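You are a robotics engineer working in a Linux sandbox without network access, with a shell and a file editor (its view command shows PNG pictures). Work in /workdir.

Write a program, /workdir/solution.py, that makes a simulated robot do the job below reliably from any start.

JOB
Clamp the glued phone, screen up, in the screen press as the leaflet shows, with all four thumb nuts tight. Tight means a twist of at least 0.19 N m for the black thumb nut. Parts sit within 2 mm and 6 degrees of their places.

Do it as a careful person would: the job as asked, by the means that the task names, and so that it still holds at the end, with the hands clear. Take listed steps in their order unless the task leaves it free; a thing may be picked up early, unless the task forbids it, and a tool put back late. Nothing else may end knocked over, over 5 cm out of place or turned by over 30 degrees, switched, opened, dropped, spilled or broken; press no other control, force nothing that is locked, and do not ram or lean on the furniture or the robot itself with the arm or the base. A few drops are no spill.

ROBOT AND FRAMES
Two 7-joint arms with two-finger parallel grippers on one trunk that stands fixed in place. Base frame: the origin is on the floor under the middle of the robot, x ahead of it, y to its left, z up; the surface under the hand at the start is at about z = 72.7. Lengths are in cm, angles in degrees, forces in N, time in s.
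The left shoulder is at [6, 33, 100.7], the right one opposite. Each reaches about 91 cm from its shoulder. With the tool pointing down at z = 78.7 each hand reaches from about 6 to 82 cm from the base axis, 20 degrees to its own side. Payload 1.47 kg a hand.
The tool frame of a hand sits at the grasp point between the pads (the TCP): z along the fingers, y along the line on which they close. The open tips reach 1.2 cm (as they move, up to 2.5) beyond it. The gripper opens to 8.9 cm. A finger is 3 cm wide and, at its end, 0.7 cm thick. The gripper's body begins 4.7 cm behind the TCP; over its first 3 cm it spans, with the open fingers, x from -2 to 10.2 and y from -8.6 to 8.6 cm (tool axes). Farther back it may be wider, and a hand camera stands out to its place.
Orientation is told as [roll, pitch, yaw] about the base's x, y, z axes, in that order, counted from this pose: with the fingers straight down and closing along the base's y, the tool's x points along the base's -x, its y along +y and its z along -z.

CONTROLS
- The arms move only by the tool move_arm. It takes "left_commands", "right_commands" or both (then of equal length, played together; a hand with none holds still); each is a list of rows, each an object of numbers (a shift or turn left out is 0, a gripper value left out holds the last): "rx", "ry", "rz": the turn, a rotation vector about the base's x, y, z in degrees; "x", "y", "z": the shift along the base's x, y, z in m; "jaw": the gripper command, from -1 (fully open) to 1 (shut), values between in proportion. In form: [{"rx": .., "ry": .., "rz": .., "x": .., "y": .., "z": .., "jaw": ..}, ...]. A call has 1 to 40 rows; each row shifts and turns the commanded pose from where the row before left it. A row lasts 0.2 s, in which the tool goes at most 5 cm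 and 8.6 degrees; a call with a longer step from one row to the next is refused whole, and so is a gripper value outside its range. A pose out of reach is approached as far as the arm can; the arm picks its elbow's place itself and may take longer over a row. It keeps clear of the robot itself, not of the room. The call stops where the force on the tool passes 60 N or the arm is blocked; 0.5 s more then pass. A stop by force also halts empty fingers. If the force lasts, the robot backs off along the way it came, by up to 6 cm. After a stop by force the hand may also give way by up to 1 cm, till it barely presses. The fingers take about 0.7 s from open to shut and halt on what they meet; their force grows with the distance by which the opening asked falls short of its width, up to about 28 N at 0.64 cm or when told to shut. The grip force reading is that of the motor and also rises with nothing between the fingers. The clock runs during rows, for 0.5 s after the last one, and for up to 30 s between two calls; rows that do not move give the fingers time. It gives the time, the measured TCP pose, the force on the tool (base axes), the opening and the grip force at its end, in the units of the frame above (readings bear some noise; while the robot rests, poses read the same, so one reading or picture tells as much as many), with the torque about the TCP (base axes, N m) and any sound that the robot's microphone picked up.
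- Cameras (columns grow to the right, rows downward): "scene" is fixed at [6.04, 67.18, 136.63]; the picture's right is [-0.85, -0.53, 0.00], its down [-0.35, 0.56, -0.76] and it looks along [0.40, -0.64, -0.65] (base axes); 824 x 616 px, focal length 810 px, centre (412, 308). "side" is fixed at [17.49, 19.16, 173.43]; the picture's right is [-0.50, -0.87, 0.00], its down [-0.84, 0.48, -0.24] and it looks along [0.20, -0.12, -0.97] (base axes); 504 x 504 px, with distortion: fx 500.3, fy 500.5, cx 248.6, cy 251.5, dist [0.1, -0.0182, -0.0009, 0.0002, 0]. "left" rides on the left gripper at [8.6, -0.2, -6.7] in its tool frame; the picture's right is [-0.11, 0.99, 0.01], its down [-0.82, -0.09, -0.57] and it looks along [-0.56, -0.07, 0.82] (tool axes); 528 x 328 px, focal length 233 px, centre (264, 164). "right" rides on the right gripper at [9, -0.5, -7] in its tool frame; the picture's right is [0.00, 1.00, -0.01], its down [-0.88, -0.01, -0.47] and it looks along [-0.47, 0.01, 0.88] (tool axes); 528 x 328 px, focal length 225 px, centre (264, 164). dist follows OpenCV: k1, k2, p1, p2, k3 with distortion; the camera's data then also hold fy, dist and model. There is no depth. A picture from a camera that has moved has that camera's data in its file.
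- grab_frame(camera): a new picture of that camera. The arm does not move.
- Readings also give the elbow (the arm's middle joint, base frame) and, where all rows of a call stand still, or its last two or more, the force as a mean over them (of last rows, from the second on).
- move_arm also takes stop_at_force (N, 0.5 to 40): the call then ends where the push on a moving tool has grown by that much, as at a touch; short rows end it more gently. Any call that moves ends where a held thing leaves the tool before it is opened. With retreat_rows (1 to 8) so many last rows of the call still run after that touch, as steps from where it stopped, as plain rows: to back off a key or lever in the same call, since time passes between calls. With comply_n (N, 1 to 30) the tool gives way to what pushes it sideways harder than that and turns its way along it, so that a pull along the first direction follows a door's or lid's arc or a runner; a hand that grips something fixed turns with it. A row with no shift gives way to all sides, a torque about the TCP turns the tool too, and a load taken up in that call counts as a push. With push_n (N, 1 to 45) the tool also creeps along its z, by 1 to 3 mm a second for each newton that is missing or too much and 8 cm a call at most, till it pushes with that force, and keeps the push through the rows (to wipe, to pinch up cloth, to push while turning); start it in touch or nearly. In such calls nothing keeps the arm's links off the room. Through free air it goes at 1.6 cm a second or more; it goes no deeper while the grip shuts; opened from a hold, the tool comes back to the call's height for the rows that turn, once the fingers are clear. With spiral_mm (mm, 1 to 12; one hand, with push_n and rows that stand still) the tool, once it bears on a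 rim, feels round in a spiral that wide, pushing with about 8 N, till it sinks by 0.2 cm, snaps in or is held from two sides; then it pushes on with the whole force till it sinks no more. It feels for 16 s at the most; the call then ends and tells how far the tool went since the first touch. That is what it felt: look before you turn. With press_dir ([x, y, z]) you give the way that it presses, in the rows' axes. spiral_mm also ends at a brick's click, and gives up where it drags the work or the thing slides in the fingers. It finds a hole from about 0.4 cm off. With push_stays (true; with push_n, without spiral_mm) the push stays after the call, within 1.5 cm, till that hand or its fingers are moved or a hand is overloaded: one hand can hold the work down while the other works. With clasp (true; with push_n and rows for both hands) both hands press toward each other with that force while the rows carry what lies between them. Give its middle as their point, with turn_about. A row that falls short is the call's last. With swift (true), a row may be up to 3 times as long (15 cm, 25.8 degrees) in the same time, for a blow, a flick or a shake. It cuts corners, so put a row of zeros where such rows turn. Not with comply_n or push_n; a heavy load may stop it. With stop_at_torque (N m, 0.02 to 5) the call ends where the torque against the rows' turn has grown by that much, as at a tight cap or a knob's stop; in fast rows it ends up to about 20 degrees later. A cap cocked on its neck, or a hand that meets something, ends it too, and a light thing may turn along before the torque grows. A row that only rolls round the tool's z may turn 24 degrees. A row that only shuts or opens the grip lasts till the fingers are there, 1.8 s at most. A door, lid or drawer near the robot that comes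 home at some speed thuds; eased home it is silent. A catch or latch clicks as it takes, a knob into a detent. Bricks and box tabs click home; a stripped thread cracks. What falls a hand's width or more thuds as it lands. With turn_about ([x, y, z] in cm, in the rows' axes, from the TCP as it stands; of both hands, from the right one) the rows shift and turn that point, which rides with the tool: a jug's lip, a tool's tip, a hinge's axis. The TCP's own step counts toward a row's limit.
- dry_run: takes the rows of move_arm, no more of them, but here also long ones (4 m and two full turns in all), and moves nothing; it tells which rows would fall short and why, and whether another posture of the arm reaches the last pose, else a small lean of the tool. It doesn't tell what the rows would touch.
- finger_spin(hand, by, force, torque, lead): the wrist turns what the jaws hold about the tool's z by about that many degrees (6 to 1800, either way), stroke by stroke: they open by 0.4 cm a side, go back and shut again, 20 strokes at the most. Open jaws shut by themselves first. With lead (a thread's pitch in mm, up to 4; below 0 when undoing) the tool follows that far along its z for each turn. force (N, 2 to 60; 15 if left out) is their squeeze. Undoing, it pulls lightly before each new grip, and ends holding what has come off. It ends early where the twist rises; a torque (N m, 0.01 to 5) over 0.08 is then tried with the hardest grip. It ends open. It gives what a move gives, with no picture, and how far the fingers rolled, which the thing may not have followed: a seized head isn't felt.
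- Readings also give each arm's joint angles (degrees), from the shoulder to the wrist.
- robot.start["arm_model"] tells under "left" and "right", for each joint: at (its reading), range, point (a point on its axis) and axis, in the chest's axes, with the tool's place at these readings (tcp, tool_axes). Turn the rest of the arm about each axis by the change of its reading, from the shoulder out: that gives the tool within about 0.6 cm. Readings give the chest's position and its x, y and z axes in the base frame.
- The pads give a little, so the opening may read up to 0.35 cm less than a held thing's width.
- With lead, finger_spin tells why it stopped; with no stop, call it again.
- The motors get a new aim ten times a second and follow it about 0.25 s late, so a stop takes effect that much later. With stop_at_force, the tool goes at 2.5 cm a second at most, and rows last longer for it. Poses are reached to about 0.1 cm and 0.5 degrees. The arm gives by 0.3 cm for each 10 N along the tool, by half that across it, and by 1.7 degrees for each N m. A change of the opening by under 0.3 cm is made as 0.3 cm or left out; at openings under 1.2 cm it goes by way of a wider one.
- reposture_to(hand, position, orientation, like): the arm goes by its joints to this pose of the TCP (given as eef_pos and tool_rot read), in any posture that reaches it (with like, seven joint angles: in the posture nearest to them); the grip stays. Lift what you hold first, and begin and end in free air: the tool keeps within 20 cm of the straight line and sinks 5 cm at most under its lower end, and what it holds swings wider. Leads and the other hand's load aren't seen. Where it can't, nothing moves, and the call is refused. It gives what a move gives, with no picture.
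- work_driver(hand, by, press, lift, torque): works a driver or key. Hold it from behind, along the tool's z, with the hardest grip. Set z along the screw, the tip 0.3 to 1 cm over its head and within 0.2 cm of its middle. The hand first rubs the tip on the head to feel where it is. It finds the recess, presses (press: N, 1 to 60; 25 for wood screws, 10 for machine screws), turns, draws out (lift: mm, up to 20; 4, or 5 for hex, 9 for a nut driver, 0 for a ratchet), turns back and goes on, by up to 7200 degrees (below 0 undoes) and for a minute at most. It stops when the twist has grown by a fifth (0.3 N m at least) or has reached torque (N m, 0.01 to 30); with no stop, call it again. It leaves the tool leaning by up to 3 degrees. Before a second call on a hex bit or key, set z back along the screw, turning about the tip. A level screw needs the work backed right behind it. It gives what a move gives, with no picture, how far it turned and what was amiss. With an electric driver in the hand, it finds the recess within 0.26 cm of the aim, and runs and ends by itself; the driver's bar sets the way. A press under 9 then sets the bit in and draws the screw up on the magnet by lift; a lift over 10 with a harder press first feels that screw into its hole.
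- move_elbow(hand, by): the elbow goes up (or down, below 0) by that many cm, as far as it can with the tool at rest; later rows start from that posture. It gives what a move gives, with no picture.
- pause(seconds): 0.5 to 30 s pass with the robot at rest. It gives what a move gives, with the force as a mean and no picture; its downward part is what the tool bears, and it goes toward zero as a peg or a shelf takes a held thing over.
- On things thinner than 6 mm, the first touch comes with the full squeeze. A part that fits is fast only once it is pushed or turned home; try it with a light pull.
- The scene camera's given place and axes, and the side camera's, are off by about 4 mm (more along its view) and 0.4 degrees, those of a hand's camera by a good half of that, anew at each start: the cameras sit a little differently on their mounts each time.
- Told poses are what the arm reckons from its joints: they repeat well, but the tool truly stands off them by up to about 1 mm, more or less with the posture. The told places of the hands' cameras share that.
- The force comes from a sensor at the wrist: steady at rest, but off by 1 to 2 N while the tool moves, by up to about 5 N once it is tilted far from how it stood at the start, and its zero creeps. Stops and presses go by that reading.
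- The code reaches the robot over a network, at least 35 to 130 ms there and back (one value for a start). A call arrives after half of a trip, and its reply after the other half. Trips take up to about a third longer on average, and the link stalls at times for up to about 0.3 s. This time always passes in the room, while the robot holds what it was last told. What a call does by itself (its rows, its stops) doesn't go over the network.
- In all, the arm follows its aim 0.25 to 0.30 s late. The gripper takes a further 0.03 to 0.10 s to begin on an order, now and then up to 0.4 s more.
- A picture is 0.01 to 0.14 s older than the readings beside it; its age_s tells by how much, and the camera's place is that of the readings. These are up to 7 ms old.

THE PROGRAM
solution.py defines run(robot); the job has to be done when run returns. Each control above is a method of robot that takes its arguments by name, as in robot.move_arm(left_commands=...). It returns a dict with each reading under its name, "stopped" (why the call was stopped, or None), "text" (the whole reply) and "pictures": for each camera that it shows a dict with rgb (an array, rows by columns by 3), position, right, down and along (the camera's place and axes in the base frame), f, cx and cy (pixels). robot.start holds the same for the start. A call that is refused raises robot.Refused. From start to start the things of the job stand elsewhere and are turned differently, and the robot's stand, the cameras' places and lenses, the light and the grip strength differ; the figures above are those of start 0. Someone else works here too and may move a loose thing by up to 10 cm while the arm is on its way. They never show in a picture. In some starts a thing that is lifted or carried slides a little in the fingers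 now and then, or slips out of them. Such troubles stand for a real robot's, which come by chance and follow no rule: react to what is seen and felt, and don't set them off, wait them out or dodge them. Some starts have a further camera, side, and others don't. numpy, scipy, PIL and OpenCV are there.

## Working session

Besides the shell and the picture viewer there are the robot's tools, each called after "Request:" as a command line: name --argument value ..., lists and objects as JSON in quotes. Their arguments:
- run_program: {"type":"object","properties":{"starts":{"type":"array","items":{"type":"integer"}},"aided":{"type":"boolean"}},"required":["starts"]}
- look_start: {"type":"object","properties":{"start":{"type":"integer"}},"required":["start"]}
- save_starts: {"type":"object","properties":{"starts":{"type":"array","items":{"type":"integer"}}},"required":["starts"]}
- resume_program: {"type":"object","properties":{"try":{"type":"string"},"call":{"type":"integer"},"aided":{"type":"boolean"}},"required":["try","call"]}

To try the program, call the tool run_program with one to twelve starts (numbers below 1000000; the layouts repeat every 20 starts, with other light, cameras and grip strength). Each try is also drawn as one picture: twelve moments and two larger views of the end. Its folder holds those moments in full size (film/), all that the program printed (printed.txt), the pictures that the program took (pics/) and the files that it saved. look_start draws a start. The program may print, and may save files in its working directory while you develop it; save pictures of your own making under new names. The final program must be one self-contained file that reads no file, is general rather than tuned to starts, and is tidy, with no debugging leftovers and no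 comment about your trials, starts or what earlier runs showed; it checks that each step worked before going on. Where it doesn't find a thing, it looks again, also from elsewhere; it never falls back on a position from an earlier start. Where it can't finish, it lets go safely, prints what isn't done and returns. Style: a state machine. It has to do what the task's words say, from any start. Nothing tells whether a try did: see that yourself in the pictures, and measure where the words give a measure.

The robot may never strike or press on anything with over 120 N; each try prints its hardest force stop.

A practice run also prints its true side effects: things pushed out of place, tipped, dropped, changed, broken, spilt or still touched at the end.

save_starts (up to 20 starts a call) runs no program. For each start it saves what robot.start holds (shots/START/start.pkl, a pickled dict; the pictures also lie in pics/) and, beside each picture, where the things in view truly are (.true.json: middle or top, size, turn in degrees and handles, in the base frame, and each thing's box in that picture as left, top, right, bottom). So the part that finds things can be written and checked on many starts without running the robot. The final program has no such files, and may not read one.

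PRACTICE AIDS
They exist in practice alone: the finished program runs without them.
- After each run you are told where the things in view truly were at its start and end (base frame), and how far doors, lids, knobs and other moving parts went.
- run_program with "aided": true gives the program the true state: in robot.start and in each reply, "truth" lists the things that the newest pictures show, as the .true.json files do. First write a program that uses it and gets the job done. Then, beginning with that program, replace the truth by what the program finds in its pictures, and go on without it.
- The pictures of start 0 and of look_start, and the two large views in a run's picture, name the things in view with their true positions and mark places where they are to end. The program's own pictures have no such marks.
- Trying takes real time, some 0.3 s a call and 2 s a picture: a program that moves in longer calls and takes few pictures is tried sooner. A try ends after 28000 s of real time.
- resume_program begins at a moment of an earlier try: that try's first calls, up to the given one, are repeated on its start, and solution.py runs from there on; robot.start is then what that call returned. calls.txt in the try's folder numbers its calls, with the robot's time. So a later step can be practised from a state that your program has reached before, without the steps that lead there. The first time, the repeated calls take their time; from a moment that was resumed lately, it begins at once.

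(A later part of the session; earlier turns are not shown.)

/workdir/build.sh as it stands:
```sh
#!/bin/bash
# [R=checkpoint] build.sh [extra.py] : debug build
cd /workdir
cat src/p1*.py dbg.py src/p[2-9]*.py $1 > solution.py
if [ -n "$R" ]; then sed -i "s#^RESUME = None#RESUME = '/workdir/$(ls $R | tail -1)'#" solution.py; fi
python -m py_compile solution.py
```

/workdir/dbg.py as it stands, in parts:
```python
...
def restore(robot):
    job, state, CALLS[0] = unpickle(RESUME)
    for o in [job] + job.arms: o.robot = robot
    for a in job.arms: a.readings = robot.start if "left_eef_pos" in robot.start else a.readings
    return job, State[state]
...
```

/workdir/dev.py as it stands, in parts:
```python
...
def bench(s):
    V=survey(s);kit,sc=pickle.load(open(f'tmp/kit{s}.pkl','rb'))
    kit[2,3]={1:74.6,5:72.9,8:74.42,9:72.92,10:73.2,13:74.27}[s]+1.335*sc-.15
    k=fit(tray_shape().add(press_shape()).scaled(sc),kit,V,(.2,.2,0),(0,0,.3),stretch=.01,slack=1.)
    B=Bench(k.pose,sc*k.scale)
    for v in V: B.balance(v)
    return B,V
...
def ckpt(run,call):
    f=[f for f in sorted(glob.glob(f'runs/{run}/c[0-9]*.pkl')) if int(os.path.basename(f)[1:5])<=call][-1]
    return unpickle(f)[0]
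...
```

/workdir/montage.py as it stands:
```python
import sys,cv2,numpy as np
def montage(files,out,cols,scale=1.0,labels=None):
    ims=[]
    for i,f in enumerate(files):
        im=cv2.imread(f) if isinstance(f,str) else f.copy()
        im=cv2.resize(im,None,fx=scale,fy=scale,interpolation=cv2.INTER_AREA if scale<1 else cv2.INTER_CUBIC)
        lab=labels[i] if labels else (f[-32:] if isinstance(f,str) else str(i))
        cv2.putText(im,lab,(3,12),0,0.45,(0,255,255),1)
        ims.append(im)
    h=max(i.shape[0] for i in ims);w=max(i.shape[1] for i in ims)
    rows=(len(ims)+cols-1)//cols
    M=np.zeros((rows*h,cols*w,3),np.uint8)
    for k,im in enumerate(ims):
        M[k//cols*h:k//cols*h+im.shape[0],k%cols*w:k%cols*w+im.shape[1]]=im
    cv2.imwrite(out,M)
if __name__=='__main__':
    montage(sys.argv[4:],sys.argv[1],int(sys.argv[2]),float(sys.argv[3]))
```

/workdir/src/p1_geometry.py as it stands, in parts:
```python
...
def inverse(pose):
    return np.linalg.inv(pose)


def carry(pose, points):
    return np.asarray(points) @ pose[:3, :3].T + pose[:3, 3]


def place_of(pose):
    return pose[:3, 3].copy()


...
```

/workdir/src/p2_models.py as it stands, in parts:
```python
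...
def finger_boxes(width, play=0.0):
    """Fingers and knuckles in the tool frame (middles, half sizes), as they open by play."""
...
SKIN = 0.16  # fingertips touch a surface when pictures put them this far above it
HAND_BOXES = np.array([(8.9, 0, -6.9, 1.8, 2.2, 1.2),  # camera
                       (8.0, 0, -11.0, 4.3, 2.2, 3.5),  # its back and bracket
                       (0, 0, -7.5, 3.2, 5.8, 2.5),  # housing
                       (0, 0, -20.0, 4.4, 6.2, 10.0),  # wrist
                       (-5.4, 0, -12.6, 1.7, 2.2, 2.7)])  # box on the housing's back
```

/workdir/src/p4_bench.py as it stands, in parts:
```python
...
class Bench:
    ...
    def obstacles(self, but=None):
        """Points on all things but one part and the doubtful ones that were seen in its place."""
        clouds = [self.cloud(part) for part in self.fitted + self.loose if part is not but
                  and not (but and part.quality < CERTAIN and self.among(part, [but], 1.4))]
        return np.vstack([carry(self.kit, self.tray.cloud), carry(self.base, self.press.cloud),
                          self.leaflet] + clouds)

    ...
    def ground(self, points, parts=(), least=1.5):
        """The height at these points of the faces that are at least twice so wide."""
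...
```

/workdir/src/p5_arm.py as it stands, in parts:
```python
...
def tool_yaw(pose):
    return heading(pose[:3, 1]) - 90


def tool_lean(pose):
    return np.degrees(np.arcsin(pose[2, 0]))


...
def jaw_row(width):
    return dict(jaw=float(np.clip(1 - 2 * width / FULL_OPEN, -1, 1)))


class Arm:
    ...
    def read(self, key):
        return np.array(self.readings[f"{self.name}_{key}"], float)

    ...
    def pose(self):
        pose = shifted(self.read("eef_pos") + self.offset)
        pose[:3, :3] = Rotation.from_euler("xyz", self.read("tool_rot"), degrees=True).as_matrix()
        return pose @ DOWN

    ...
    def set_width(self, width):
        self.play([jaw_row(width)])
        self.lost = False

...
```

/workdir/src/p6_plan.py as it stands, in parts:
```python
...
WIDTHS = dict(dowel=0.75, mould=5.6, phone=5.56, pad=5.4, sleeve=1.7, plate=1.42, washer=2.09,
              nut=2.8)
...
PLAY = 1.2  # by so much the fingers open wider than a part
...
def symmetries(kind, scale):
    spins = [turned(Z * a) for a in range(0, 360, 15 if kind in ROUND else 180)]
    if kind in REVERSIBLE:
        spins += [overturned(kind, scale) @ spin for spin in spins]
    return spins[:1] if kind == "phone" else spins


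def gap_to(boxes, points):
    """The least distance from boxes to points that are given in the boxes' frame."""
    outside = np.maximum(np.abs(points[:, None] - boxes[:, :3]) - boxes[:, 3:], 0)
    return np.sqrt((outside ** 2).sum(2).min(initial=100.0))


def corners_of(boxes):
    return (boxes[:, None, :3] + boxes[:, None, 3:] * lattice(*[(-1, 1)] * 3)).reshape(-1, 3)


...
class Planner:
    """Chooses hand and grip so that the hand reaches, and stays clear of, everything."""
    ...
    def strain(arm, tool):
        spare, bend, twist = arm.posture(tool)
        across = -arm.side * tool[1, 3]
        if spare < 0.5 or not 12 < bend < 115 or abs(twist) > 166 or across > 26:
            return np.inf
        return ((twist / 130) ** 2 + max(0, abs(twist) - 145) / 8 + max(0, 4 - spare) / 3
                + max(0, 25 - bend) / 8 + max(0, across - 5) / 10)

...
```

View /workdir/runs/073_start339/film.png

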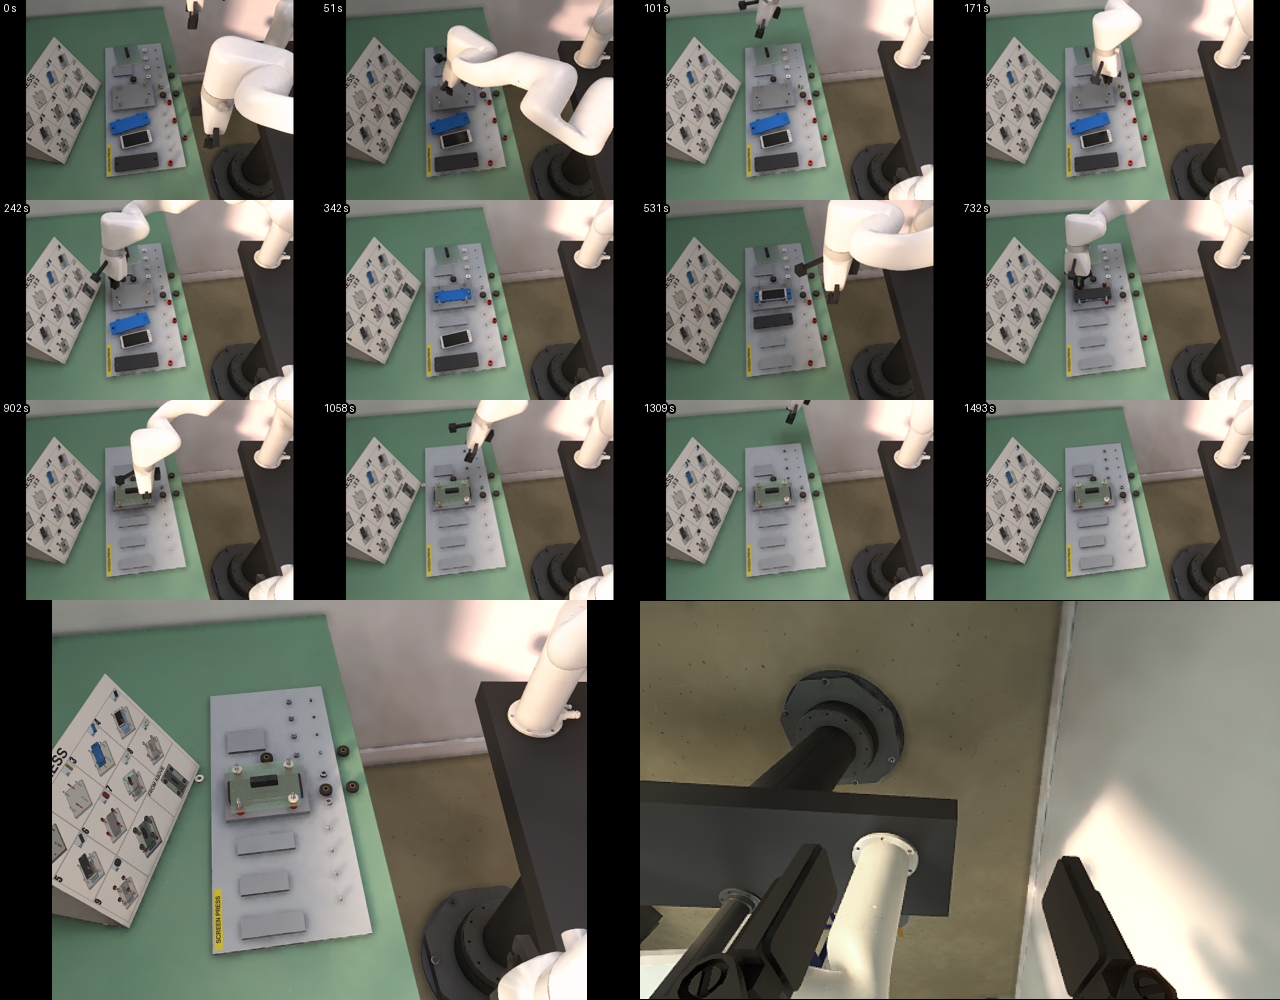

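```bash
cd /workdir && cat > x_m.py <<'EOF'
def resume(robot):
    job, state = restore(robot)
    arm = job.arms[1]
    w = WIDTHS["mould"] * job.bench.scale
    def trial(name, widths, gap=0):
        arm.set_width(w + PLAY)
        t = arm.readings["t"]
        rows = [r for x in widths for r in [jaw_row(w + x)] + [{}] * gap]
        s = arm.play(rows)
        seq = [(round(arm.width - w, 2), float(arm.read("grip_force")), bool(s))]
        dt = arm.readings["t"] - t
        for _ in range(2):
            s = arm.play([{}])
            seq.append((round(arm.width - w, 2), float(arm.read("grip_force")), bool(s)))
        print(name, round(dt, 1), seq, arm.read("force"))
    for _ in range(4):
        trial("steps", [0.8, 0.45, 0.1, -0.22, -0.53])
    for _ in range(3):
        trial("two", [0.15, -0.5], 1)
    for _ in range(4):
        trial("one", [-0.5])
    arm.set_width(w + PLAY)
EOF
R='runs/073_start325/c0163_PICK*' ./build.sh x_m.py
cat > t104.py <<'EOF'
exec(open('dev.py').read())
job=ckpt(sys.argv[1],int(sys.argv[2])); b=job.bench
part=[p for p in b.loose if p.kind=="washer"][0]
print(place_of(part.pose), carry(inverse(b.kit),place_of(part.pose)))
L=b.leaflet; d=np.linalg.norm(L-place_of(part.pose),axis=1); print(L[np.argsort(d)[:6]], np.sort(d)[:6])
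pl=Planner(b,job.arms,"washer"); obs=b.obstacles(part)
rows=[]
for grip,spin in itertools.product(pl.grips,symmetries("washer",b.scale)):
    tool=part.pose@spin@grip.tool
    if abs(tool[2,1])>0.25 or tool[2,2]>-0.4 or tool[2,0]<-0.52: continue
    st=min(pl.strain(a,tool) for a in job.arms)
    if st==np.inf: continue
    out=[]
    for play in (1.2,0.6):
        fingers=finger_boxes(grip.width,play); fingers[:,2]+=SKIN
        tips,body=carry(tool,corners_of(fingers)),carry(tool,corners_of(HAND_BOXES))
        local=carry(inverse(tool),obs)
        near=(obs[:,2]>tips[:,2].min()+0.08)&(np.abs(local[:,0])<3)
        pts=np.vstack([tips+0.1*Z,body-0.4*Z])
        out+=[gap_to(fingers,local[near]),gap_to(HAND_BOXES,local[obs[:,2]>body[:,2].min()-1.5])-0.3,(pts[:,2]-b.ground(pts)).min()]
    rows.append([tool_yaw(tool)%360,tool_lean(tool),st]+out)
rows=np.array(rows); rows=rows[rows[:,5]>-0.05]
print(np.unique(rows[np.argsort(-np.minimum(rows[:,6],rows[:,7]))].round(2)[:24],axis=0))
EOF
python t104.py 073_start339 583 > tmp/t104.out 2>&1 &
```

```text
(no output)
```

Request:
resume_program --try "073_start325" --call 169

```text
start 325: the program ran to its end; ended at 388 s after 45 calls; force stops 0; side effects: the hand isn't clear of sp phone; picture: runs/074_start325/film.png
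truly, at the start (base frame, cm): brass dowel middle [73.5, -16.8, 72.5], turned 77.0 degrees; brass dowel middle [49.9, -7.8, 74.2], turned 165.0 degrees; blue mould middle [65.2, -4.9, 74.1], turned 73.0 degrees; glued phone middle [65.5, 4.0, 74.1], turned 88.0 degrees; foam pad middle [67.8, 12.1, 74.0], turned -103.0 degrees; clear pressure plate middle [60.5, -41.0, 74.8], turned 143.0 degrees; red stop sleeve middle [54.6, 4.0, 73.8], turned 102.0 degrees; white washer middle [50.5, -24.5, 73.9], turned -106.0 degrees; red stop sleeve middle [47.5, 12.3, 73.1], turned -72.0 degrees; white washer middle [49.2, -30.2, 73.9], turned 74.0 degrees; red stop sleeve middle [41.2, -14.8, 73.1], turned -43.0 degrees; white washer middle [47.8, -35.9, 73.9], turned -83.0 degrees; red stop sleeve middle [50.2, 20.8, 73.1], turned 96.0 degrees; white washer middle [46.5, -41.6, 73.9], turned 69.0 degrees; black thumb nut middle [60.7, -27.7, 73.6], turned 8.0 degrees; black thumb nut middle [37.2, -47.9, 72.9], turned 73.0 degrees
truly, at the end (base frame, cm): brass dowel middle [66.9, -17.8, 74.7], turned -148.0 degrees; brass dowel middle [53.6, -14.7, 74.7], turned 136.0 degrees; blue mould middle [65.3, -4.9, 74.1], turned 73.0 degrees; glued phone middle [65.5, 4.0, 74.1], turned 88.0 degrees; foam pad middle [67.8, 12.1, 74.0], turned -103.0 degrees; clear pressure plate middle [60.5, -41.0, 74.8], turned 143.0 degrees; red stop sleeve middle [54.6, 4.0, 73.8], turned 102.0 degrees; white washer middle [50.5, -24.5, 73.9], turned -106.0 degrees; red stop sleeve middle [47.5, 12.3, 73.1], turned -72.0 degrees; white washer middle [49.2, -30.2, 73.9], turned 74.0 degrees; red stop sleeve middle [41.2, -14.8, 73.1], turned -43.0 degrees; white washer middle [47.8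, -35.9, 73.9], turned -83.0 degrees; red stop sleeve middle [50.2, 20.8, 73.1], turned 96.0 degrees; white washer middle [46.5, -41.6, 73.9], turned 69.0 degrees; black thumb nut middle [60.7, -27.7, 73.6], turned 8.0 degrees; black thumb nut middle [37.2, -47.9, 72.9], turned 73.0 degrees
steps 2.5 [(np.float64(-0.3), 5.8, False), (np.float64(-0.3), 6.3, False), (np.float64(-0.3), 6.6, False)] [0.9 0.6 1.2]
steps 2.2 [(np.float64(-0.3), 6.0, False), (np.float64(-0.34), 7.2, False), (np.float64(-0.34), 7.2, False)] [0.3 0.5 2.1]
steps 2.6 [(np.float64(-0.3), 6.2, False), (np.float64(-0.38), 6.5, False), (np.float64(-0.38), 6.6, False)] [-0.1  0.4 -0.2]
steps 2.5 [(np.float64(-0.3), 5.7, False), (np.float64(-0.38), 6.3, False), (np.float64(-0.38), 6.6, False)] [ 0.5  0.5 -0.5]
two 1.8 [(np.float64(-0.34), 5.9, False), (np.float64(-0.3), 6.4, False), (np.float64(-0.34), 6.9, False)] [1.6 0.9 2.1]
two 2.0 [(np.float64(-0.3), 5.8, False), (np.float64(-0.3), 5.9, False), (np.float64(-0.3), 5.5, False)] [-0.6  0.2  1.3]
two 1.9 [(np.float64(-0.3), 4.8, False), (np.float64(-0.3), 6.0, False), (np.float64(-0.3), 6.1, False)] [0.6 1.  1.2]
one 1.0 [(np.float64(-0.3), 6.2, False), (np.float64(-0.3), 5.8, False), (np.float64(-0.3), 5.0, False)] [0.7 0.9 0.8]
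one 1.1 [(np.float64(-0.3), 5.9, False), (np.float64(-0.3), 5.6, False), (np.float64(-0.3), 5.5, False)] [0.  0.4 2.1]
one 1.6 [(np.float64(-0.34), 6.2, False), (np.float64(-0.34), 7.4, False), (np.float64(-0.34), 6.4, False)] [1.4 1.2 2. ]
one 1.0 [(np.float64(-0.38), 6.9, False), (np.float64(-0.3), 6.3, False), (np.float64(-0.3), 6.0, False)] [-1.  -0.2  2.9]
```

```bash
cd /workdir; cat tmp/t104.out; grep -n "def find_leaflet" -A48 src/p4_bench.py
```

```text
[ 83.26 -18.09  72.02] [13.02 -9.19 -2.05]
[[ 84.68 -17.91  72.51]
 [ 84.4  -19.28  72.51]
 [ 84.95 -16.53  72.51]
 [ 85.38 -18.05  73.75]
 [ 85.11 -19.42  73.75]
 [ 85.66 -16.67  73.75]] [1.51 1.72 2.35 2.74 2.86 3.28]
[[ 23.15 -28.     3.12   0.    -0.03   0.08   0.    -0.03   0.08]
 [173.15  30.     0.46   0.     1.21   0.15   0.     1.21   0.15]
 [173.15  30.     0.47   0.     1.06   0.03   0.     1.06   0.03]
 [173.15  30.     0.47   0.     1.15   0.07   0.     1.15   0.07]
 [173.15  45.     2.26   0.    -0.3    0.02   0.    -0.3    0.02]
 [173.15  45.     2.26   0.    -0.3    0.06   0.    -0.3    0.06]
 [173.15  45.     2.26   0.    -0.3    0.14   0.    -0.3    0.14]
 [188.15  30.     0.81   0.     0.7    0.15   0.     0.7    0.15]
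 [188.15  30.     0.82   0.     0.56   0.03   0.     0.56   0.03]
 [188.15  30.     0.82   0.     0.67   0.07   0.     0.67   0.07]
 [203.15  30.     0.64   0.    -0.08   0.15   0.    -0.08   0.15]
 [203.15  30.     0.65   0.    -0.1    0.03   0.    -0.1    0.03]
 [203.15  30.     0.65   0.    -0.09   0.07   0.    -0.09   0.07]
 [353.15 -28.     1.84   0.    -0.3    0.08   0.    -0.3    0.08]]
196:    def find_leaflet(self, views):
197-        guesses = [self.at(x, y, TABLE_TOP + 0.4) @ turned(Z * yaw)
198-                   for x in (16, 20) for y in spread(-15, 15, 6) for yaw in spread(-21, 21, 7)]
199-        card, views = leaflet_shape(), [view.behind([(self.tray, self.kit, 0.7)]) for view in views]
200-        fits = [fit(card, guess, views, (1.2, 1.8, 0), (0, 0, 2.2), "table", stretch=0.03,
201-                    pivot=place_of(guess), slack=0.7) for guess in guesses]
202-        best = max(fits, key=lambda f: f.score * np.sqrt(f.length))
203-        self.leaflet = carry(best.pose, card.cloud * best.scale)
204-        log('leaflet', place_of(inverse(self.kit) @ best.pose), yaw_of(best.pose) - yaw_of(self.kit), best.score)  #DBG
205-        return best.score > 0.6
206-
207-    def match(self, part, views):
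208-        """How well the part's outline agrees with a patch of its colour."""
209-        hx, hy, _ = PATCHES[part.kind]
210-        cloud = self.shapes[part.kind].cloud
211-        if part.kind in ("phone", "plate"):
212-            heights = [HEIGHTS[part.kind], cloud[:, 2].max() / self.scale]
213-            cloud = lattice([-hx, hx], [-hy, hy], heights) * self.scale
214-        cloud = carry(part.pose, cloud)
215-        if part.colour == "rim":
216-            cloud = cloud[cloud[:, 2] > cloud[:, 2].max() - 0.6]
217-        return overlap(views, part.colour, cloud)
218-
219-    def presence(self, part, view):
220-        """Whether a picture shows a fitted part in its place; None where too little is in sight."""
221-        others = [other for other in self.fitted if other is not part]
222-        view = view.behind(self.covers(others) + [(self.press, self.base, 0.05)])
223-        found = fit(self.shapes[part.kind], part.pose, [view], (0.1, 0.1, 0), 0.3, part.kind)
224-        log("presence", part.kind, part.seat, found.score, distance(found.pose, part.pose), round(found.length), self.match(part, [view]))  #DBG
225-        return None if found.length < 30 else found.score > 0.75
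226-
227-    def settled(self, kind, pose):
228-        """The pose put exactly on what is under it, and how far above that it was."""
229-        shape = self.shapes[kind]
230-        if kind in REVERSIBLE and tilt_of(pose) > 135:
231-            pose = pose @ overturned(kind, self.scale)
232-        if tilt_of(pose) < (4.0 if kind in ROUND else 1.5):
233-            pose = level(place_of(pose), yaw_of(pose))
234-        elif tilt_of(pose) > 175:
235-            pose = level(place_of(pose)) @ turned(X * 180)
236-        elif abs(tilt_of(pose) - 90) < 5:
237-            pose = turned(swing_between(pose[:3, 2], pose[:3, 2] * [1, 1, 0]), carry(pose, shape.middle)) @ pose
238-        points = carry(pose, np.vstack([shape.cloud, [0, 0, 0]]))
239-        pegs = kind == "washer" and tilt_of(pose) < 1
240-        gap = (points[:, 2] - self.ground(points, self.fitted, 0.6 if pegs else 1.5)).min()
241-        return shifted(-Z * gap) @ pose, gap
242-
243-    def measure(self, part, views, doubt=1.0):
244-        """The part as it lies in the pictures, from a guess that is about right."""
```

```bash
cd /workdir && python - <<'EOF'
s=open('x_m.py').read()
s=s[:s.index('    for _ in range(4):\n        trial("steps"')]
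s=s.replace("        arm.set_width(w + PLAY)\n        t =","        t =")
open('x_m2.py','w').write(s+'    trial("one", [-0.5])\n    arm.set_width(w + PLAY)\n')
open('x_m3.py','w').write(s+'    trial("steps", [0.8, 0.45, 0.1, -0.22, -0.53])\n    arm.set_width(w + PLAY)\n')
EOF
R='runs/073_start325/c0163_PICK*' ./build.sh x_m2.py
```

```text
(no output)
```

Request:
resume_program --try "073_start325" --call 169

```text
start 325: the program ran to its end; ended at 342 s after 4 calls; force stops 0; side effects: sp sleeve1 on the floor; sp sleeve2 on the floor; picture: runs/075_start325/film.png
truly, at the start (base frame, cm): brass dowel middle [73.5, -16.8, 72.5], turned 77.0 degrees; brass dowel middle [49.9, -7.8, 74.2], turned 165.0 degrees; blue mould middle [65.2, -4.9, 74.1], turned 73.0 degrees; glued phone middle [65.5, 4.0, 74.1], turned 88.0 degrees; foam pad middle [67.8, 12.1, 74.0], turned -103.0 degrees; clear pressure plate middle [60.5, -41.0, 74.8], turned 143.0 degrees; red stop sleeve middle [54.6, 4.0, 73.8], turned 102.0 degrees; white washer middle [50.5, -24.5, 73.9], turned -106.0 degrees; red stop sleeve middle [47.5, 12.3, 73.1], turned -72.0 degrees; white washer middle [49.2, -30.2, 73.9], turned 74.0 degrees; red stop sleeve middle [41.2, -14.8, 73.1], turned -43.0 degrees; white washer middle [47.8, -35.9, 73.9], turned -83.0 degrees; red stop sleeve middle [50.2, 20.8, 73.1], turned 96.0 degrees; white washer middle [46.5, -41.6, 73.9], turned 69.0 degrees; black thumb nut middle [60.7, -27.7, 73.6], turned 8.0 degrees; black thumb nut middle [37.2, -47.9, 72.9], turned 73.0 degrees
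truly, at the end (base frame, cm): 
one 1.4 [(np.float64(-0.46), 0.1, True), (np.float64(-0.46), 0.0, False), (np.float64(-0.46), 0.1, False)] [ 0.3  0.6 -0.7]
```

```bash
cd /workdir; grep -n "def purchase" -A16 src/p4_bench.py; grep -n "def obstacles" -A14 src/p4_bench.py; cat t99.py; cat ed.py
```

```text
162:    def purchase(self, part, way):
163-        """Where on a part's top fingertips can draw it along a way."""
164-        if part.kind not in FLAT:
165-            return np.r_[self.middle(part)[:2], self.cloud(part)[:, 2].max()]
166-        x, y = (MOULD_TABS, 1.2 * np.sign(way @ part.pose[:3, 1])) if part.kind == "mould" else (0, 0)
167-        return carry(part.pose, self.scale * np.array([x, y, HEIGHTS[part.kind]]))
168-
169-    def covers(self, parts, margin=0.05):
170-        return [(self.shapes[part.kind], part.pose, margin) for part in parts]
171-
172-    def balance(self, view):
173-        """Tell a picture the colour that the bare tray has in it."""
174-        x, y, hx, hy = TRAY
175-        spots = lattice(spread(x - hx + 1, x + hx - 1, 1), spread(y - hy + 1, y + hy - 1, 1),
176-                        [TRAY_TOP])
177-        spots = spots[(spots[:, 0] < -10) | (np.abs(spots[:, 1] + 8) < 1) | (spots[:, 1] < -26)
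178-                      | (np.abs(spots[:, 1] - 8) < 1) | (spots[:, 0] > 10)]
149:    def obstacles(self, but=None):
150-        """Points on all things but one part and the doubtful ones that were seen in its place."""
151-        clouds = [self.cloud(part) for part in self.fitted + self.loose if part is not but
152-                  and not (but and part.quality < CERTAIN and self.among(part, [but], 1.4))]
153-        return np.vstack([carry(self.kit, self.tray.cloud), carry(self.base, self.press.cloud),
154-                          self.leaflet] + clouds)
155-
156-    def middle(self, part):
157-        return carry(part.pose, Z * HEIGHTS[part.kind] * self.scale / 2)
158-
159-    def cloud(self, part):
160-        return carry(part.pose, self.shapes[part.kind].cloud)
161-
162-    def purchase(self, part, way):
163-        """Where on a part's top fingertips can draw it along a way."""
exec(open('dev.py').read())
def test(run,call):
    job=ckpt(run,call);B=job.bench;B.set_scale(B.scale);kind=B.due
    for p in B.loose:
        if p.kind!=kind: continue
        t=time.time();P=Planner(B,job.arms,kind);W=sorted(P.ways_out(p),key=lambda w:w[0])
        top=carry(p.pose,Z*HEIGHTS[kind]*B.scale) if kind in FLAT else np.r_[B.middle(p)[:2],B.cloud(p)[:,2].max()]
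        print(run,call,kind,carry(inverse(B.kit),B.middle(p)),round(tilt_of(p.pose)),len(W),[(round(float(c),1),w) for c,w in W[:2]],len(P.touches(top,job.arm)),round(time.time()-t,1))
for c in (320,343,366): test('066_start246',c)
test('047_start214',9999)
import glob
def path(n): return glob.glob(f'/workdir/src/p{n}*.py')[0]
def sub(n,*pairs):
    p=path(n);s=open(p).read()
    for a,b in zip(pairs[::2],pairs[1::2]):
        assert s.count(a)==1,(s.count(a),a);s=s.replace(a,b)
    open(p,'w').write(s)
def span(n,a,b,new):
    p=path(n);s=open(p).read();assert s.count(a)==1,(s.count(a),a);i=s.index(a);j=s.index(b,i+1) if b else len(s)
    open(p,'w').write(s[:i]+new+s[j:])
```

```bash
cd /workdir && sed 's/^    trial("one"/    arm.play([{}] * 2); trial("one"/' x_m2.py > x_m4.py; R='runs/073_start325/c0163_PICK*' ./build.sh x_m3.py
```

```text
(no output)
```

Request:
resume_program --try "073_start325" --call 169

```text
start 325: the program ran to its end; ended at 343 s after 4 calls; force stops 0; side effects: the hand isn't clear of sp phone; picture: runs/076_start325/film.png
truly, at the start (base frame, cm): brass dowel middle [73.5, -16.8, 72.5], turned 77.0 degrees; brass dowel middle [49.9, -7.8, 74.2], turned 165.0 degrees; blue mould middle [65.2, -4.9, 74.1], turned 73.0 degrees; glued phone middle [65.5, 4.0, 74.1], turned 88.0 degrees; foam pad middle [67.8, 12.1, 74.0], turned -103.0 degrees; clear pressure plate middle [60.5, -41.0, 74.8], turned 143.0 degrees; red stop sleeve middle [54.6, 4.0, 73.8], turned 102.0 degrees; white washer middle [50.5, -24.5, 73.9], turned -106.0 degrees; red stop sleeve middle [47.5, 12.3, 73.1], turned -72.0 degrees; white washer middle [49.2, -30.2, 73.9], turned 74.0 degrees; red stop sleeve middle [41.2,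 -14.8, 73.1], turned -43.0 degrees; white washer middle [47.8, -35.9, 73.9], turned -83.0 degrees; red stop sleeve middle [50.2, 20.8, 73.1], turned 96.0 degrees; white washer middle [46.5, -41.6, 73.9], turned 69.0 degrees; black thumb nut middle [60.7, -27.7, 73.6], turned 8.0 degrees; black thumb nut middle [37.2, -47.9, 72.9], turned 73.0 degrees
truly, at the end (base frame, cm): brass dowel middle [66.9, -17.8, 74.7], turned -148.0 degrees; brass dowel middle [53.6, -14.7, 74.7], turned 136.0 degrees; blue mould middle [65.2, -4.9, 74.1], turned 73.0 degrees; glued phone middle [65.5, 4.0, 74.1], turned 88.0 degrees; foam pad middle [67.8, 12.1, 74.0], turned -103.0 degrees; clear pressure plate middle [60.5, -40.9, 74.8], turned 143.0 degrees; red stop sleeve middle [54.6, 4.0, 73.8], turned 102.0 degrees; white washer middle [50.5, -24.5, 73.9], turned -106.0 degrees; red stop sleeve middle [47.5, 12.3, 73.1], turned -72.0 degrees; white washer middle [49.2, -30.2, 73.9], turned 74.0 degrees; red stop sleeve middle [41.2, -14.8, 73.1], turned -43.0 degrees; white washer middle [47.8, -35.9, 73.9], turned -83.0 degrees; red stop sleeve middle [50.2, 20.8, 73.1], turned 96.0 degrees; white washer middle [46.5, -41.6, 73.9], turned 69.0 degrees; black thumb nut middle [60.7, -27.7, 73.6], turned 8.0 degrees; black thumb nut middle [37.2, -47.9, 72.9], turned 73.0 degrees
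steps 2.4 [(np.float64(-0.34), 8.6, False), (np.float64(-0.34), 7.1, False), (np.float64(-0.34), 6.9, False)] [1.  0.7 1.3]
```

```bash
cd /workdir && R='runs/073_start325/c0163_PICK*' ./build.sh x_m4.py
```

```text
(no output)
```

Request:
resume_program --try "073_start325" --call 169

```text
start 325: the program ran to its end; ended at 343 s after 5 calls; force stops 0; side effects: the hand isn't clear of sp phone; picture: runs/077_start325/film.png
truly, at the start (base frame, cm): brass dowel middle [73.5, -16.8, 72.5], turned 77.0 degrees; brass dowel middle [49.9, -7.8, 74.2], turned 165.0 degrees; blue mould middle [65.2, -4.9, 74.1], turned 73.0 degrees; glued phone middle [65.5, 4.0, 74.1], turned 88.0 degrees; foam pad middle [67.8, 12.1, 74.0], turned -103.0 degrees; clear pressure plate middle [60.5, -41.0, 74.8], turned 143.0 degrees; red stop sleeve middle [54.6, 4.0, 73.8], turned 102.0 degrees; white washer middle [50.5, -24.5, 73.9], turned -106.0 degrees; red stop sleeve middle [47.5, 12.3, 73.1], turned -72.0 degrees; white washer middle [49.2, -30.2, 73.9], turned 74.0 degrees; red stop sleeve middle [41.2, -14.8, 73.1], turned -43.0 degrees; white washer middle [47.8, -35.9, 73.9], turned -83.0 degrees; red stop sleeve middle [50.2, 20.8, 73.1], turned 96.0 degrees; white washer middle [46.5, -41.6, 73.9], turned 69.0 degrees; black thumb nut middle [60.7, -27.7, 73.6], turned 8.0 degrees; black thumb nut middle [37.2, -47.9, 72.9], turned 73.0 degrees
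truly, at the end (base frame, cm): brass dowel middle [66.9, -17.8, 74.7], turned -148.0 degrees; brass dowel middle [53.6, -14.7, 74.7], turned 136.0 degrees; blue mould middle [65.2, -4.9, 74.1], turned 73.0 degrees; glued phone middle [65.5, 4.0, 74.1], turned 88.0 degrees; foam pad middle [67.8, 12.1, 74.0], turned -103.0 degrees; clear pressure plate middle [60.5, -40.9, 74.8], turned 143.0 degrees; red stop sleeve middle [54.6, 4.0, 73.8], turned 102.0 degrees; white washer middle [50.5, -24.5, 73.9], turned -106.0 degrees; red stop sleeve middle [47.5, 12.3, 73.1], turned -72.0 degrees; white washer middle [49.2, -30.2, 73.9], turned 74.0 degrees; red stop sleeve middle [41.2, -14.8, 73.1], turned -43.0 degrees; white washer middle [47.8, -35.9, 73.9], turned -83.0 degrees; red stop sleeve middle [50.2, 20.8, 73.1], turned 96.0 degrees; white washer middle [46.5, -41.6, 73.9], turned 69.0 degrees; black thumb nut middle [60.7, -27.7, 73.6], turned 8.0 degrees; black thumb nut middle [37.2, -47.9, 72.9], turned 73.0 degrees
one 1.6 [(np.float64(-0.34), 6.3, False), (np.float64(-0.34), 6.6, False), (np.float64(-0.34), 6.9, False)] [-0.8  0.1  2.5]
```

```bash
cd /workdir && ls -d runs/0{48,49,50}*; for d in runs/0{48,49,50}_start218; do echo == $d; head -c 1800 $d/log.txt 2>/dev/null | cut -c1-170; done; grep -n "def spread" -A4 src/p1_geometry.py
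```

```text
runs/048_start145
runs/048_start163
runs/048_start200
runs/048_start202
runs/048_start212
runs/048_start218
runs/049_start202
runs/049_start218
runs/050_start202
runs/050_start218
== runs/048_start218
[0] STATE SURVEY 0.0 12:07:37
[16] mount left [-0.04 -0.02 -0.02] [ 0.11 -0.12 -0.01] 0.968
[28] mount right [-0.16  0.05  0.15] [ 0.08  0.02 -0.14] 0.946
[28] leaflet [17.72  7.06 -1.74] -6.74 0.997
[28] bench [48.12 -7.46 75.86] -6.801 1.029
[28] STATE GAUGE 26.6 12:08:39
[32]   stop: stopped in row 21 (left hand): the force on the tool changed by as much as was asked; the commanded pose now lies on the row's line, as far along as the tool
[32] touch left [ 0.03 -0.04 -0.05] -220.0 0.0
[38] gauge left [47.88 -7.58 75.81] -6.921 1.002 0.971
[44]   stop: stopped in row 19 (right hand): the force on the tool changed by as much as was asked; the commanded pose now lies on the row's line, as far along as the too
[44] touch right [ 0.07  0.   -0.02] -160.0 0.0
[50] gauge right [47.86 -7.46 75.84] -6.765 1.0 0.961
[50] STATE SEARCH 102.8 12:09:27
[68] tuck left 23 8 0.062
[69] again [ 0.08 -0.03  0.  ] -0.057 0.89 0
[69] stock mould [49.08  5.65 75.49] t0 q0.77
[69] stock phone [51.69 13.22 75.64] t0 q0.91
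[69] stock pad [52.71 23.28 75.54] t0 q0.93 [56.36 22.82 75.54] t0 q0.50
[69] stock nut [ 56.05 -27.52  75.19] t0 q0.99 [ 36.85 -40.5   75.19] t0 q0.98 [ 30.71 -26.74  75.19] t0 q0.98
[69] stock plate [ 48.82 -37.77  75.11] t3 q0.90
[69] stock sleeve [60.06  0.92 75.41] t0 q0.99 [ 55.68 -17.38  75.41] t0 q0.96 [30.96  8.42 74.63] t0 q0.83 [41.87 29.66 74.63] t0 q0.76
[69] stock washer [ 38.52 -17.34  75.45] t0 q0.85 [ 37.11 -29.6   75.45] t0 q0.82 [ 37.86 -23.46  75.45] t0 q0.82 [ 36.34 -35.72  75.45] t0 q0.78
[69] stock dowel [36.19  1.12 75.8 ] t0 q0.96 [ 54.71 -22.84  75.8 ] t0 q0.95
[69] STATE CHOOSE 131.4 12:10:25
[69] STATE PICK 131.4 12:10:25
[71] seen [-0.12 -0.06  0.  ] 0.0 [0.94 0.88] [-0.  0.  0.] 0.884
[73] seen [-0.01  0.02  0.  ] 0.0 [0.93 0.88] [-0.
== runs/049_start218
[0] STATE SURVEY 0.0 12:39:26
[16] mount left [-0.08 -0.05 -0.02] [-0.02 -0.05 -0.18] 0.942
[28] mount right [-0.13  0.04  0.13] [ 0.06 -0.06  0.01] 0.979
[28] leaflet [17.76  7.04 -1.74] -6.687 0.998
[28] bench [48.14 -7.49 75.9 ] -6.854 1.028
[28] STATE GAUGE 26.6 12:40:09
[32]   stop: stopped in row 21 (left hand): the force on the tool changed by as much as was asked; the commanded pose now lies on the row's line, as far along as the tool
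[32] touch left [-0.02 -0.01 -0.1 ] -220.0 0.0
[38] gauge left [47.89 -7.58 75.81] -6.744 1.003 0.972
[44]   stop: stopped in row 19 (right hand): the force on the tool changed by as much as was asked; the commanded pose now lies on the row's line, as far along as the too
[44] touch right [ 0.05  0.05 -0.07] -160.0 0.0
[50] gauge right [47.85 -7.48 75.84] -6.924 1.002 0.956
[50] STATE SEARCH 100.8 12:40:55
[68] tuck left 23 8 0.059
[69] again [ 0.1  -0.02  0.  ] -0.029 0.867 0
[69] stock mould [49.02  5.62 75.49] t0 q0.79
[69] stock phone [51.63 13.23 75.64] t0 q0.93
[69] stock pad [52.63 23.29 75.54] t0 q0.94
[69] stock nut [ 56.06 -27.51  75.19] t0 q0.99 [ 36.83 -40.43  75.19] t0 q0.98 [ 30.72 -26.68  75.19] t0 q0.97
[69] stock plate [ 48.8  -37.74  75.14] t3 q0.90
[69] stock sleeve [60.08  0.92 75.41] t0 q0.98 [ 55.67 -17.39  75.41] t0 q0.95 [30.94  8.41 74.63] t0 q0.85 [41.76 29.65 74.63] t0 q0.81
[69] stock washer [ 37.87 -23.41  75.45] t0 q0.84 [ 38.52 -17.3   75.45] t0 q0.83 [ 37.12 -29.55  75.45] t0 q0.79 [ 36.34 -35.66  75.45] t0 q0.75
[69] stock dowel [36.2   1.08 75.8 ] t0 q0.96 [ 54.72 -22.87  75.8 ] t0 q0.84
[69] STATE CHOOSE 129.5 12:41:33
[69] STATE PICK 129.5 12:41:33
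[71] seen [-0.08 -0.03  0.  ] 0.0 [0.94 0.88] [-0.  0.  0.] 0.881
[73] seen [-0.05  0.02  0.  ] 0.0 [0.91 0.88] [-0.    0.01  0.  ] 0.792
[75
== runs/050_start218
[0] STATE SURVEY 0.0 12:55:36
[16] mount left [-0.09 -0.05 -0.02] [-0.02 -0.   -0.17] 0.964
[28] mount right [-0.17  0.03  0.13] [ 0.01  0.03 -0.21] 0.972
[28] leaflet [17.79  7.08 -1.74] -6.764 0.997
[28] bench [48.11 -7.51 75.96] -6.693 1.027
[28] STATE GAUGE 26.6 12:56:17
[32]   stop: stopped in row 22 (left hand): the force on the tool changed by as much as was asked; the commanded pose now lies on the row's line, as far along as the tool
[32] touch left [ 0.09  0.02 -0.18] -220.0 0.0
[38] gauge left [47.88 -7.58 75.78] -6.721 1.005 0.971
[44]   stop: stopped in row 20 (right hand): the force on the tool changed by as much as was asked; the commanded pose now lies on the row's line, as far along as the too
[44] touch right [ 0.01 -0.02 -0.12] -160.0 0.0
[50] gauge right [47.85 -7.45 75.84] -6.705 1.002 0.962
[50] STATE SEARCH 100.5 12:57:05
[68] tuck left 22 5 0.041
[69] again [ 0.07 -0.05  0.  ] -0.04 0.86 0
[69] stock mould [49.02  5.62 75.47] t0 q0.76
[69] stock phone [51.64 13.21 75.62] t0 q0.95
[69] stock pad [52.64 23.27 75.52] t0 q0.94 [56.23 22.85 75.52] t0 q0.51
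[69] stock nut [ 56.05 -27.53  75.18] t0 q1.00 [ 36.86 -40.49  75.18] t0 q1.00 [ 30.69 -26.75  75.18] t0 q0.97
[69] stock plate [ 48.83 -37.76  75.12] t3 q0.90
[69] stock sleeve [ 55.67 -17.37  75.39] t0 q0.99 [60.04  0.92 75.39] t0 q0.97 [30.87  8.4  74.62] t0 q0.83 [41.77 29.64 74.62] t0 q0.75
[69] stock washer [ 38.51 -17.36  75.44] t0 q0.86 [ 37.1  -29.59  75.44] t0 q0.83 [ 36.34 -35.72  75.44] t0 q0.81 [ 37.85 -23.46  75.44] t0 q0.78
[69] stock dowel [36.13  1.09 75.78] t0 q1.00 [ 54.7  -22.87  75.79] t0 q0.97
[69] STATE CHOOSE 129.3 12:57:41
[69] STATE PICK 129.3 12:57:41
[71] seen [-0.08  0.01  0.  ] 0.0 [0.95 0.88] [ 0. -0.  0.] 0.896
[73] seen [-0.01 -0.    0.  ] 0.0 [0.9  0.88] [-
99:def spread(low, high, step):
100-    return np.linspace(low, high, int(np.ceil((high - low) / step)) + 1)
101-
102-
103-def lattice(*axes):
```

```bash
cd /workdir && for d in runs/049_start218 runs/050_start218; do echo == $d; grep -v "STATE\|stock" $d/log.txt | tail -14 | cut -c1-200; done; grep -l "mould" x*.py | xargs grep -l "set_width\|jaw_row" | xargs ls -t | head -8
```

```text
== runs/049_start218
[206] TRY E 0 0 0 -0.29 3.5 -0.29 2.8
[211] TRY F 0 0 0 -0.49 5.8 -0.49 5.8
[215]   stop: stopped in row 1 (left hand): the held thing left the tool; the commanded pose is now the measured one
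[216]   stop: stopped in row 3 (left hand): the held thing left the tool; the commanded pose is now the measured one
[217] TRY A 1 1 0 -0.34 8.3 -0.4 0.1
[222]   stop: stopped in row 4 (left hand): the held thing left the tool; the commanded pose is now the measured one
[223] TRY B 0 1 0 -0.25 15.0 -0.64 0.1
[229]   stop: stopped in row 1 (left hand): the held thing left the tool; the commanded pose is now the measured one
[230]   stop: stopped in row 5 (left hand): the held thing left the tool; the commanded pose is now the measured one
[231] TRY C 1 1 0 -0.29 7.9 -0.53 0.1
[236] TRY D 0 0 0 -0.34 4.9 -0.38 3.8
[241] TRY E 0 0 0 -0.29 3.3 -0.29 3.0
[246] TRY F 0 0 0 -0.49 6.1 -0.49 5.6
[248] SETBACK done 
== runs/050_start218
[180] TRY B 0 0 0 -0.49 5.8 w0 -0.49 5.3 w0 -0.45 5.7 -0.49 4.8
[186]   stop: stopped in row 1 (left hand): the held thing left the tool; the commanded pose is now the measured one
[189] TRY C 1 0 0 -0.34 5.5 w0 -0.38 3.7 w0 -0.38 3.8 -0.38 4.1
[196] TRY A 0 0 0 -0.34 3.9 w0 -0.34 3.8 w0 -0.34 2.8 -0.34 3.3
[201]   stop: stopped in row 1 (left hand): the held thing left the tool; the commanded pose is now the measured one
[203] TRY B 0 0 0 -0.84 20.3 w1 -0.45 7.6 w0 -0.49 5.3 -0.45 5.4
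[209]   stop: stopped in row 1 (left hand): the held thing left the tool; the commanded pose is now the measured one
[212] TRY C 1 0 0 -0.34 6.7 w0 -0.4 4.1 w0 -0.4 4.4 -0.4 4.0
[217]   stop: stopped in row 2 (left hand): the held thing left the tool; the commanded pose is now the measured one
[219] TRY A 0 0 0 -0.73 17.9 w1 -0.34 3.6 w0 -0.34 3.1 -0.34 3.8
[226] TRY B 0 0 0 -0.82 20.2 w0 -0.45 6.2 w0 -0.45 5.6 -0.49 5.0
[232]   stop: stopped in row 1 (left hand): the held thing left the tool; the commanded pose is now the measured one
[235] TRY C 1 0 0 -0.29 5.1 w0 -0.38 5.1 w0 -0.38 4.7 -0.38 4.6
[237] SETBACK done 
x_m4.py
x_m3.py
x_m2.py
x_m.py
x_drop.py
x_mould.py
```

```bash
cd /workdir && cat x_mould.py; grep -h TRY runs/049_start2{02,18}/log.txt | awk '{k=$3; n[k]++; b[k]+=($4+$5+$6>0)} END{for(k in n) print k,n[k],b[k]}'; grep -h TRY runs/048_start*/log.txt | head -12; grep -h TRY runs/048_start*/log.txt | wc -l
```

```text
# test only: ways to grip the mould
def choose(self):
    planner = Planner(self.bench, self.arms, "mould")
    part, = [p for p in self.bench.loose if p.kind == "mould"]
    self.move = min(planner.moves(part), key=lambda m: m.cost)
    self.use(self.move.arm)
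    return State.PICK
Job.choose = choose
_reach = Job.reach_down
def reach_down(self, tool, kind):
    tool = _reach(self, tool, kind)
    arm, w = self.arm, self.move.grip.width
    V = dict(A=(0, [-.45]), B=(0, [-.6]), C=(0, [.3, -.1, -.5]))
    for rep in range(7):
        for name, (dz, steps) in V.items():
            arm.go(shifted(Z * dz) @ tool, step=0.4)
            a = [bool(arm.play([jaw_row(w + s)])) for s in steps]
            r1 = (round(arm.width - w, 2), float(arm.read("grip_force")))
            for _ in range(2):
                r1 += ("w%d" % bool(arm.play([{}] * 4)), round(arm.width - w, 2), float(arm.read("grip_force")))
            b = bool(arm.shift(Z * 1.5, 0.4))
            c = bool(arm.go(shifted(Z * 2) @ tool, step=0.4)) if b else False
            if False and name in "AB": arm.picture()
            log("TRY", name, int(any(a)), int(b), int(c), *r1, round(arm.width - w, 2), float(arm.read("grip_force")))
            if arm.go(shifted(Z * dz) @ tool, step=0.4): arm.go(shifted(Z * dz) @ tool, step=0.4)
            arm.set_width(w + PLAY)
    self.setbacks = 99
    raise Setback("done")
Job.reach_down = reach_down
A 10 3
B 10 7
C 10 5
D 10 8
E 10 2
F 10 2
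[83] TRY A 0 0 0 -0.46 2.3 -0.49 2.0
[89] TRY B 0 0 0 -0.46 2.2 -0.46 1.7
[95] TRY C 0 0 0 -0.49 3.2 -0.49 1.6
[102] TRY D 0 0 0 0.02 15.6 0.02 15.6
[107] TRY E 0 0 0 -0.38 2.2 -0.38 1.8
[113] TRY F 0 0 0 -0.65 3.6 -0.65 3.0
[118] TRY A 0 0 0 -0.49 1.9 -0.49 1.8
[123] TRY B 0 0 0 -0.49 2.2 -0.49 2.5
[129] TRY C 0 0 0 -0.49 2.6 -0.55 2.1
[136] TRY D 0 0 0 0.02 15.8 0.02 15.7
[141] TRY E 0 0 0 -0.03 9.5 0.02 11.3
[146] TRY F 0 0 0 -0.63 3.5 -0.63 3.0
108
```

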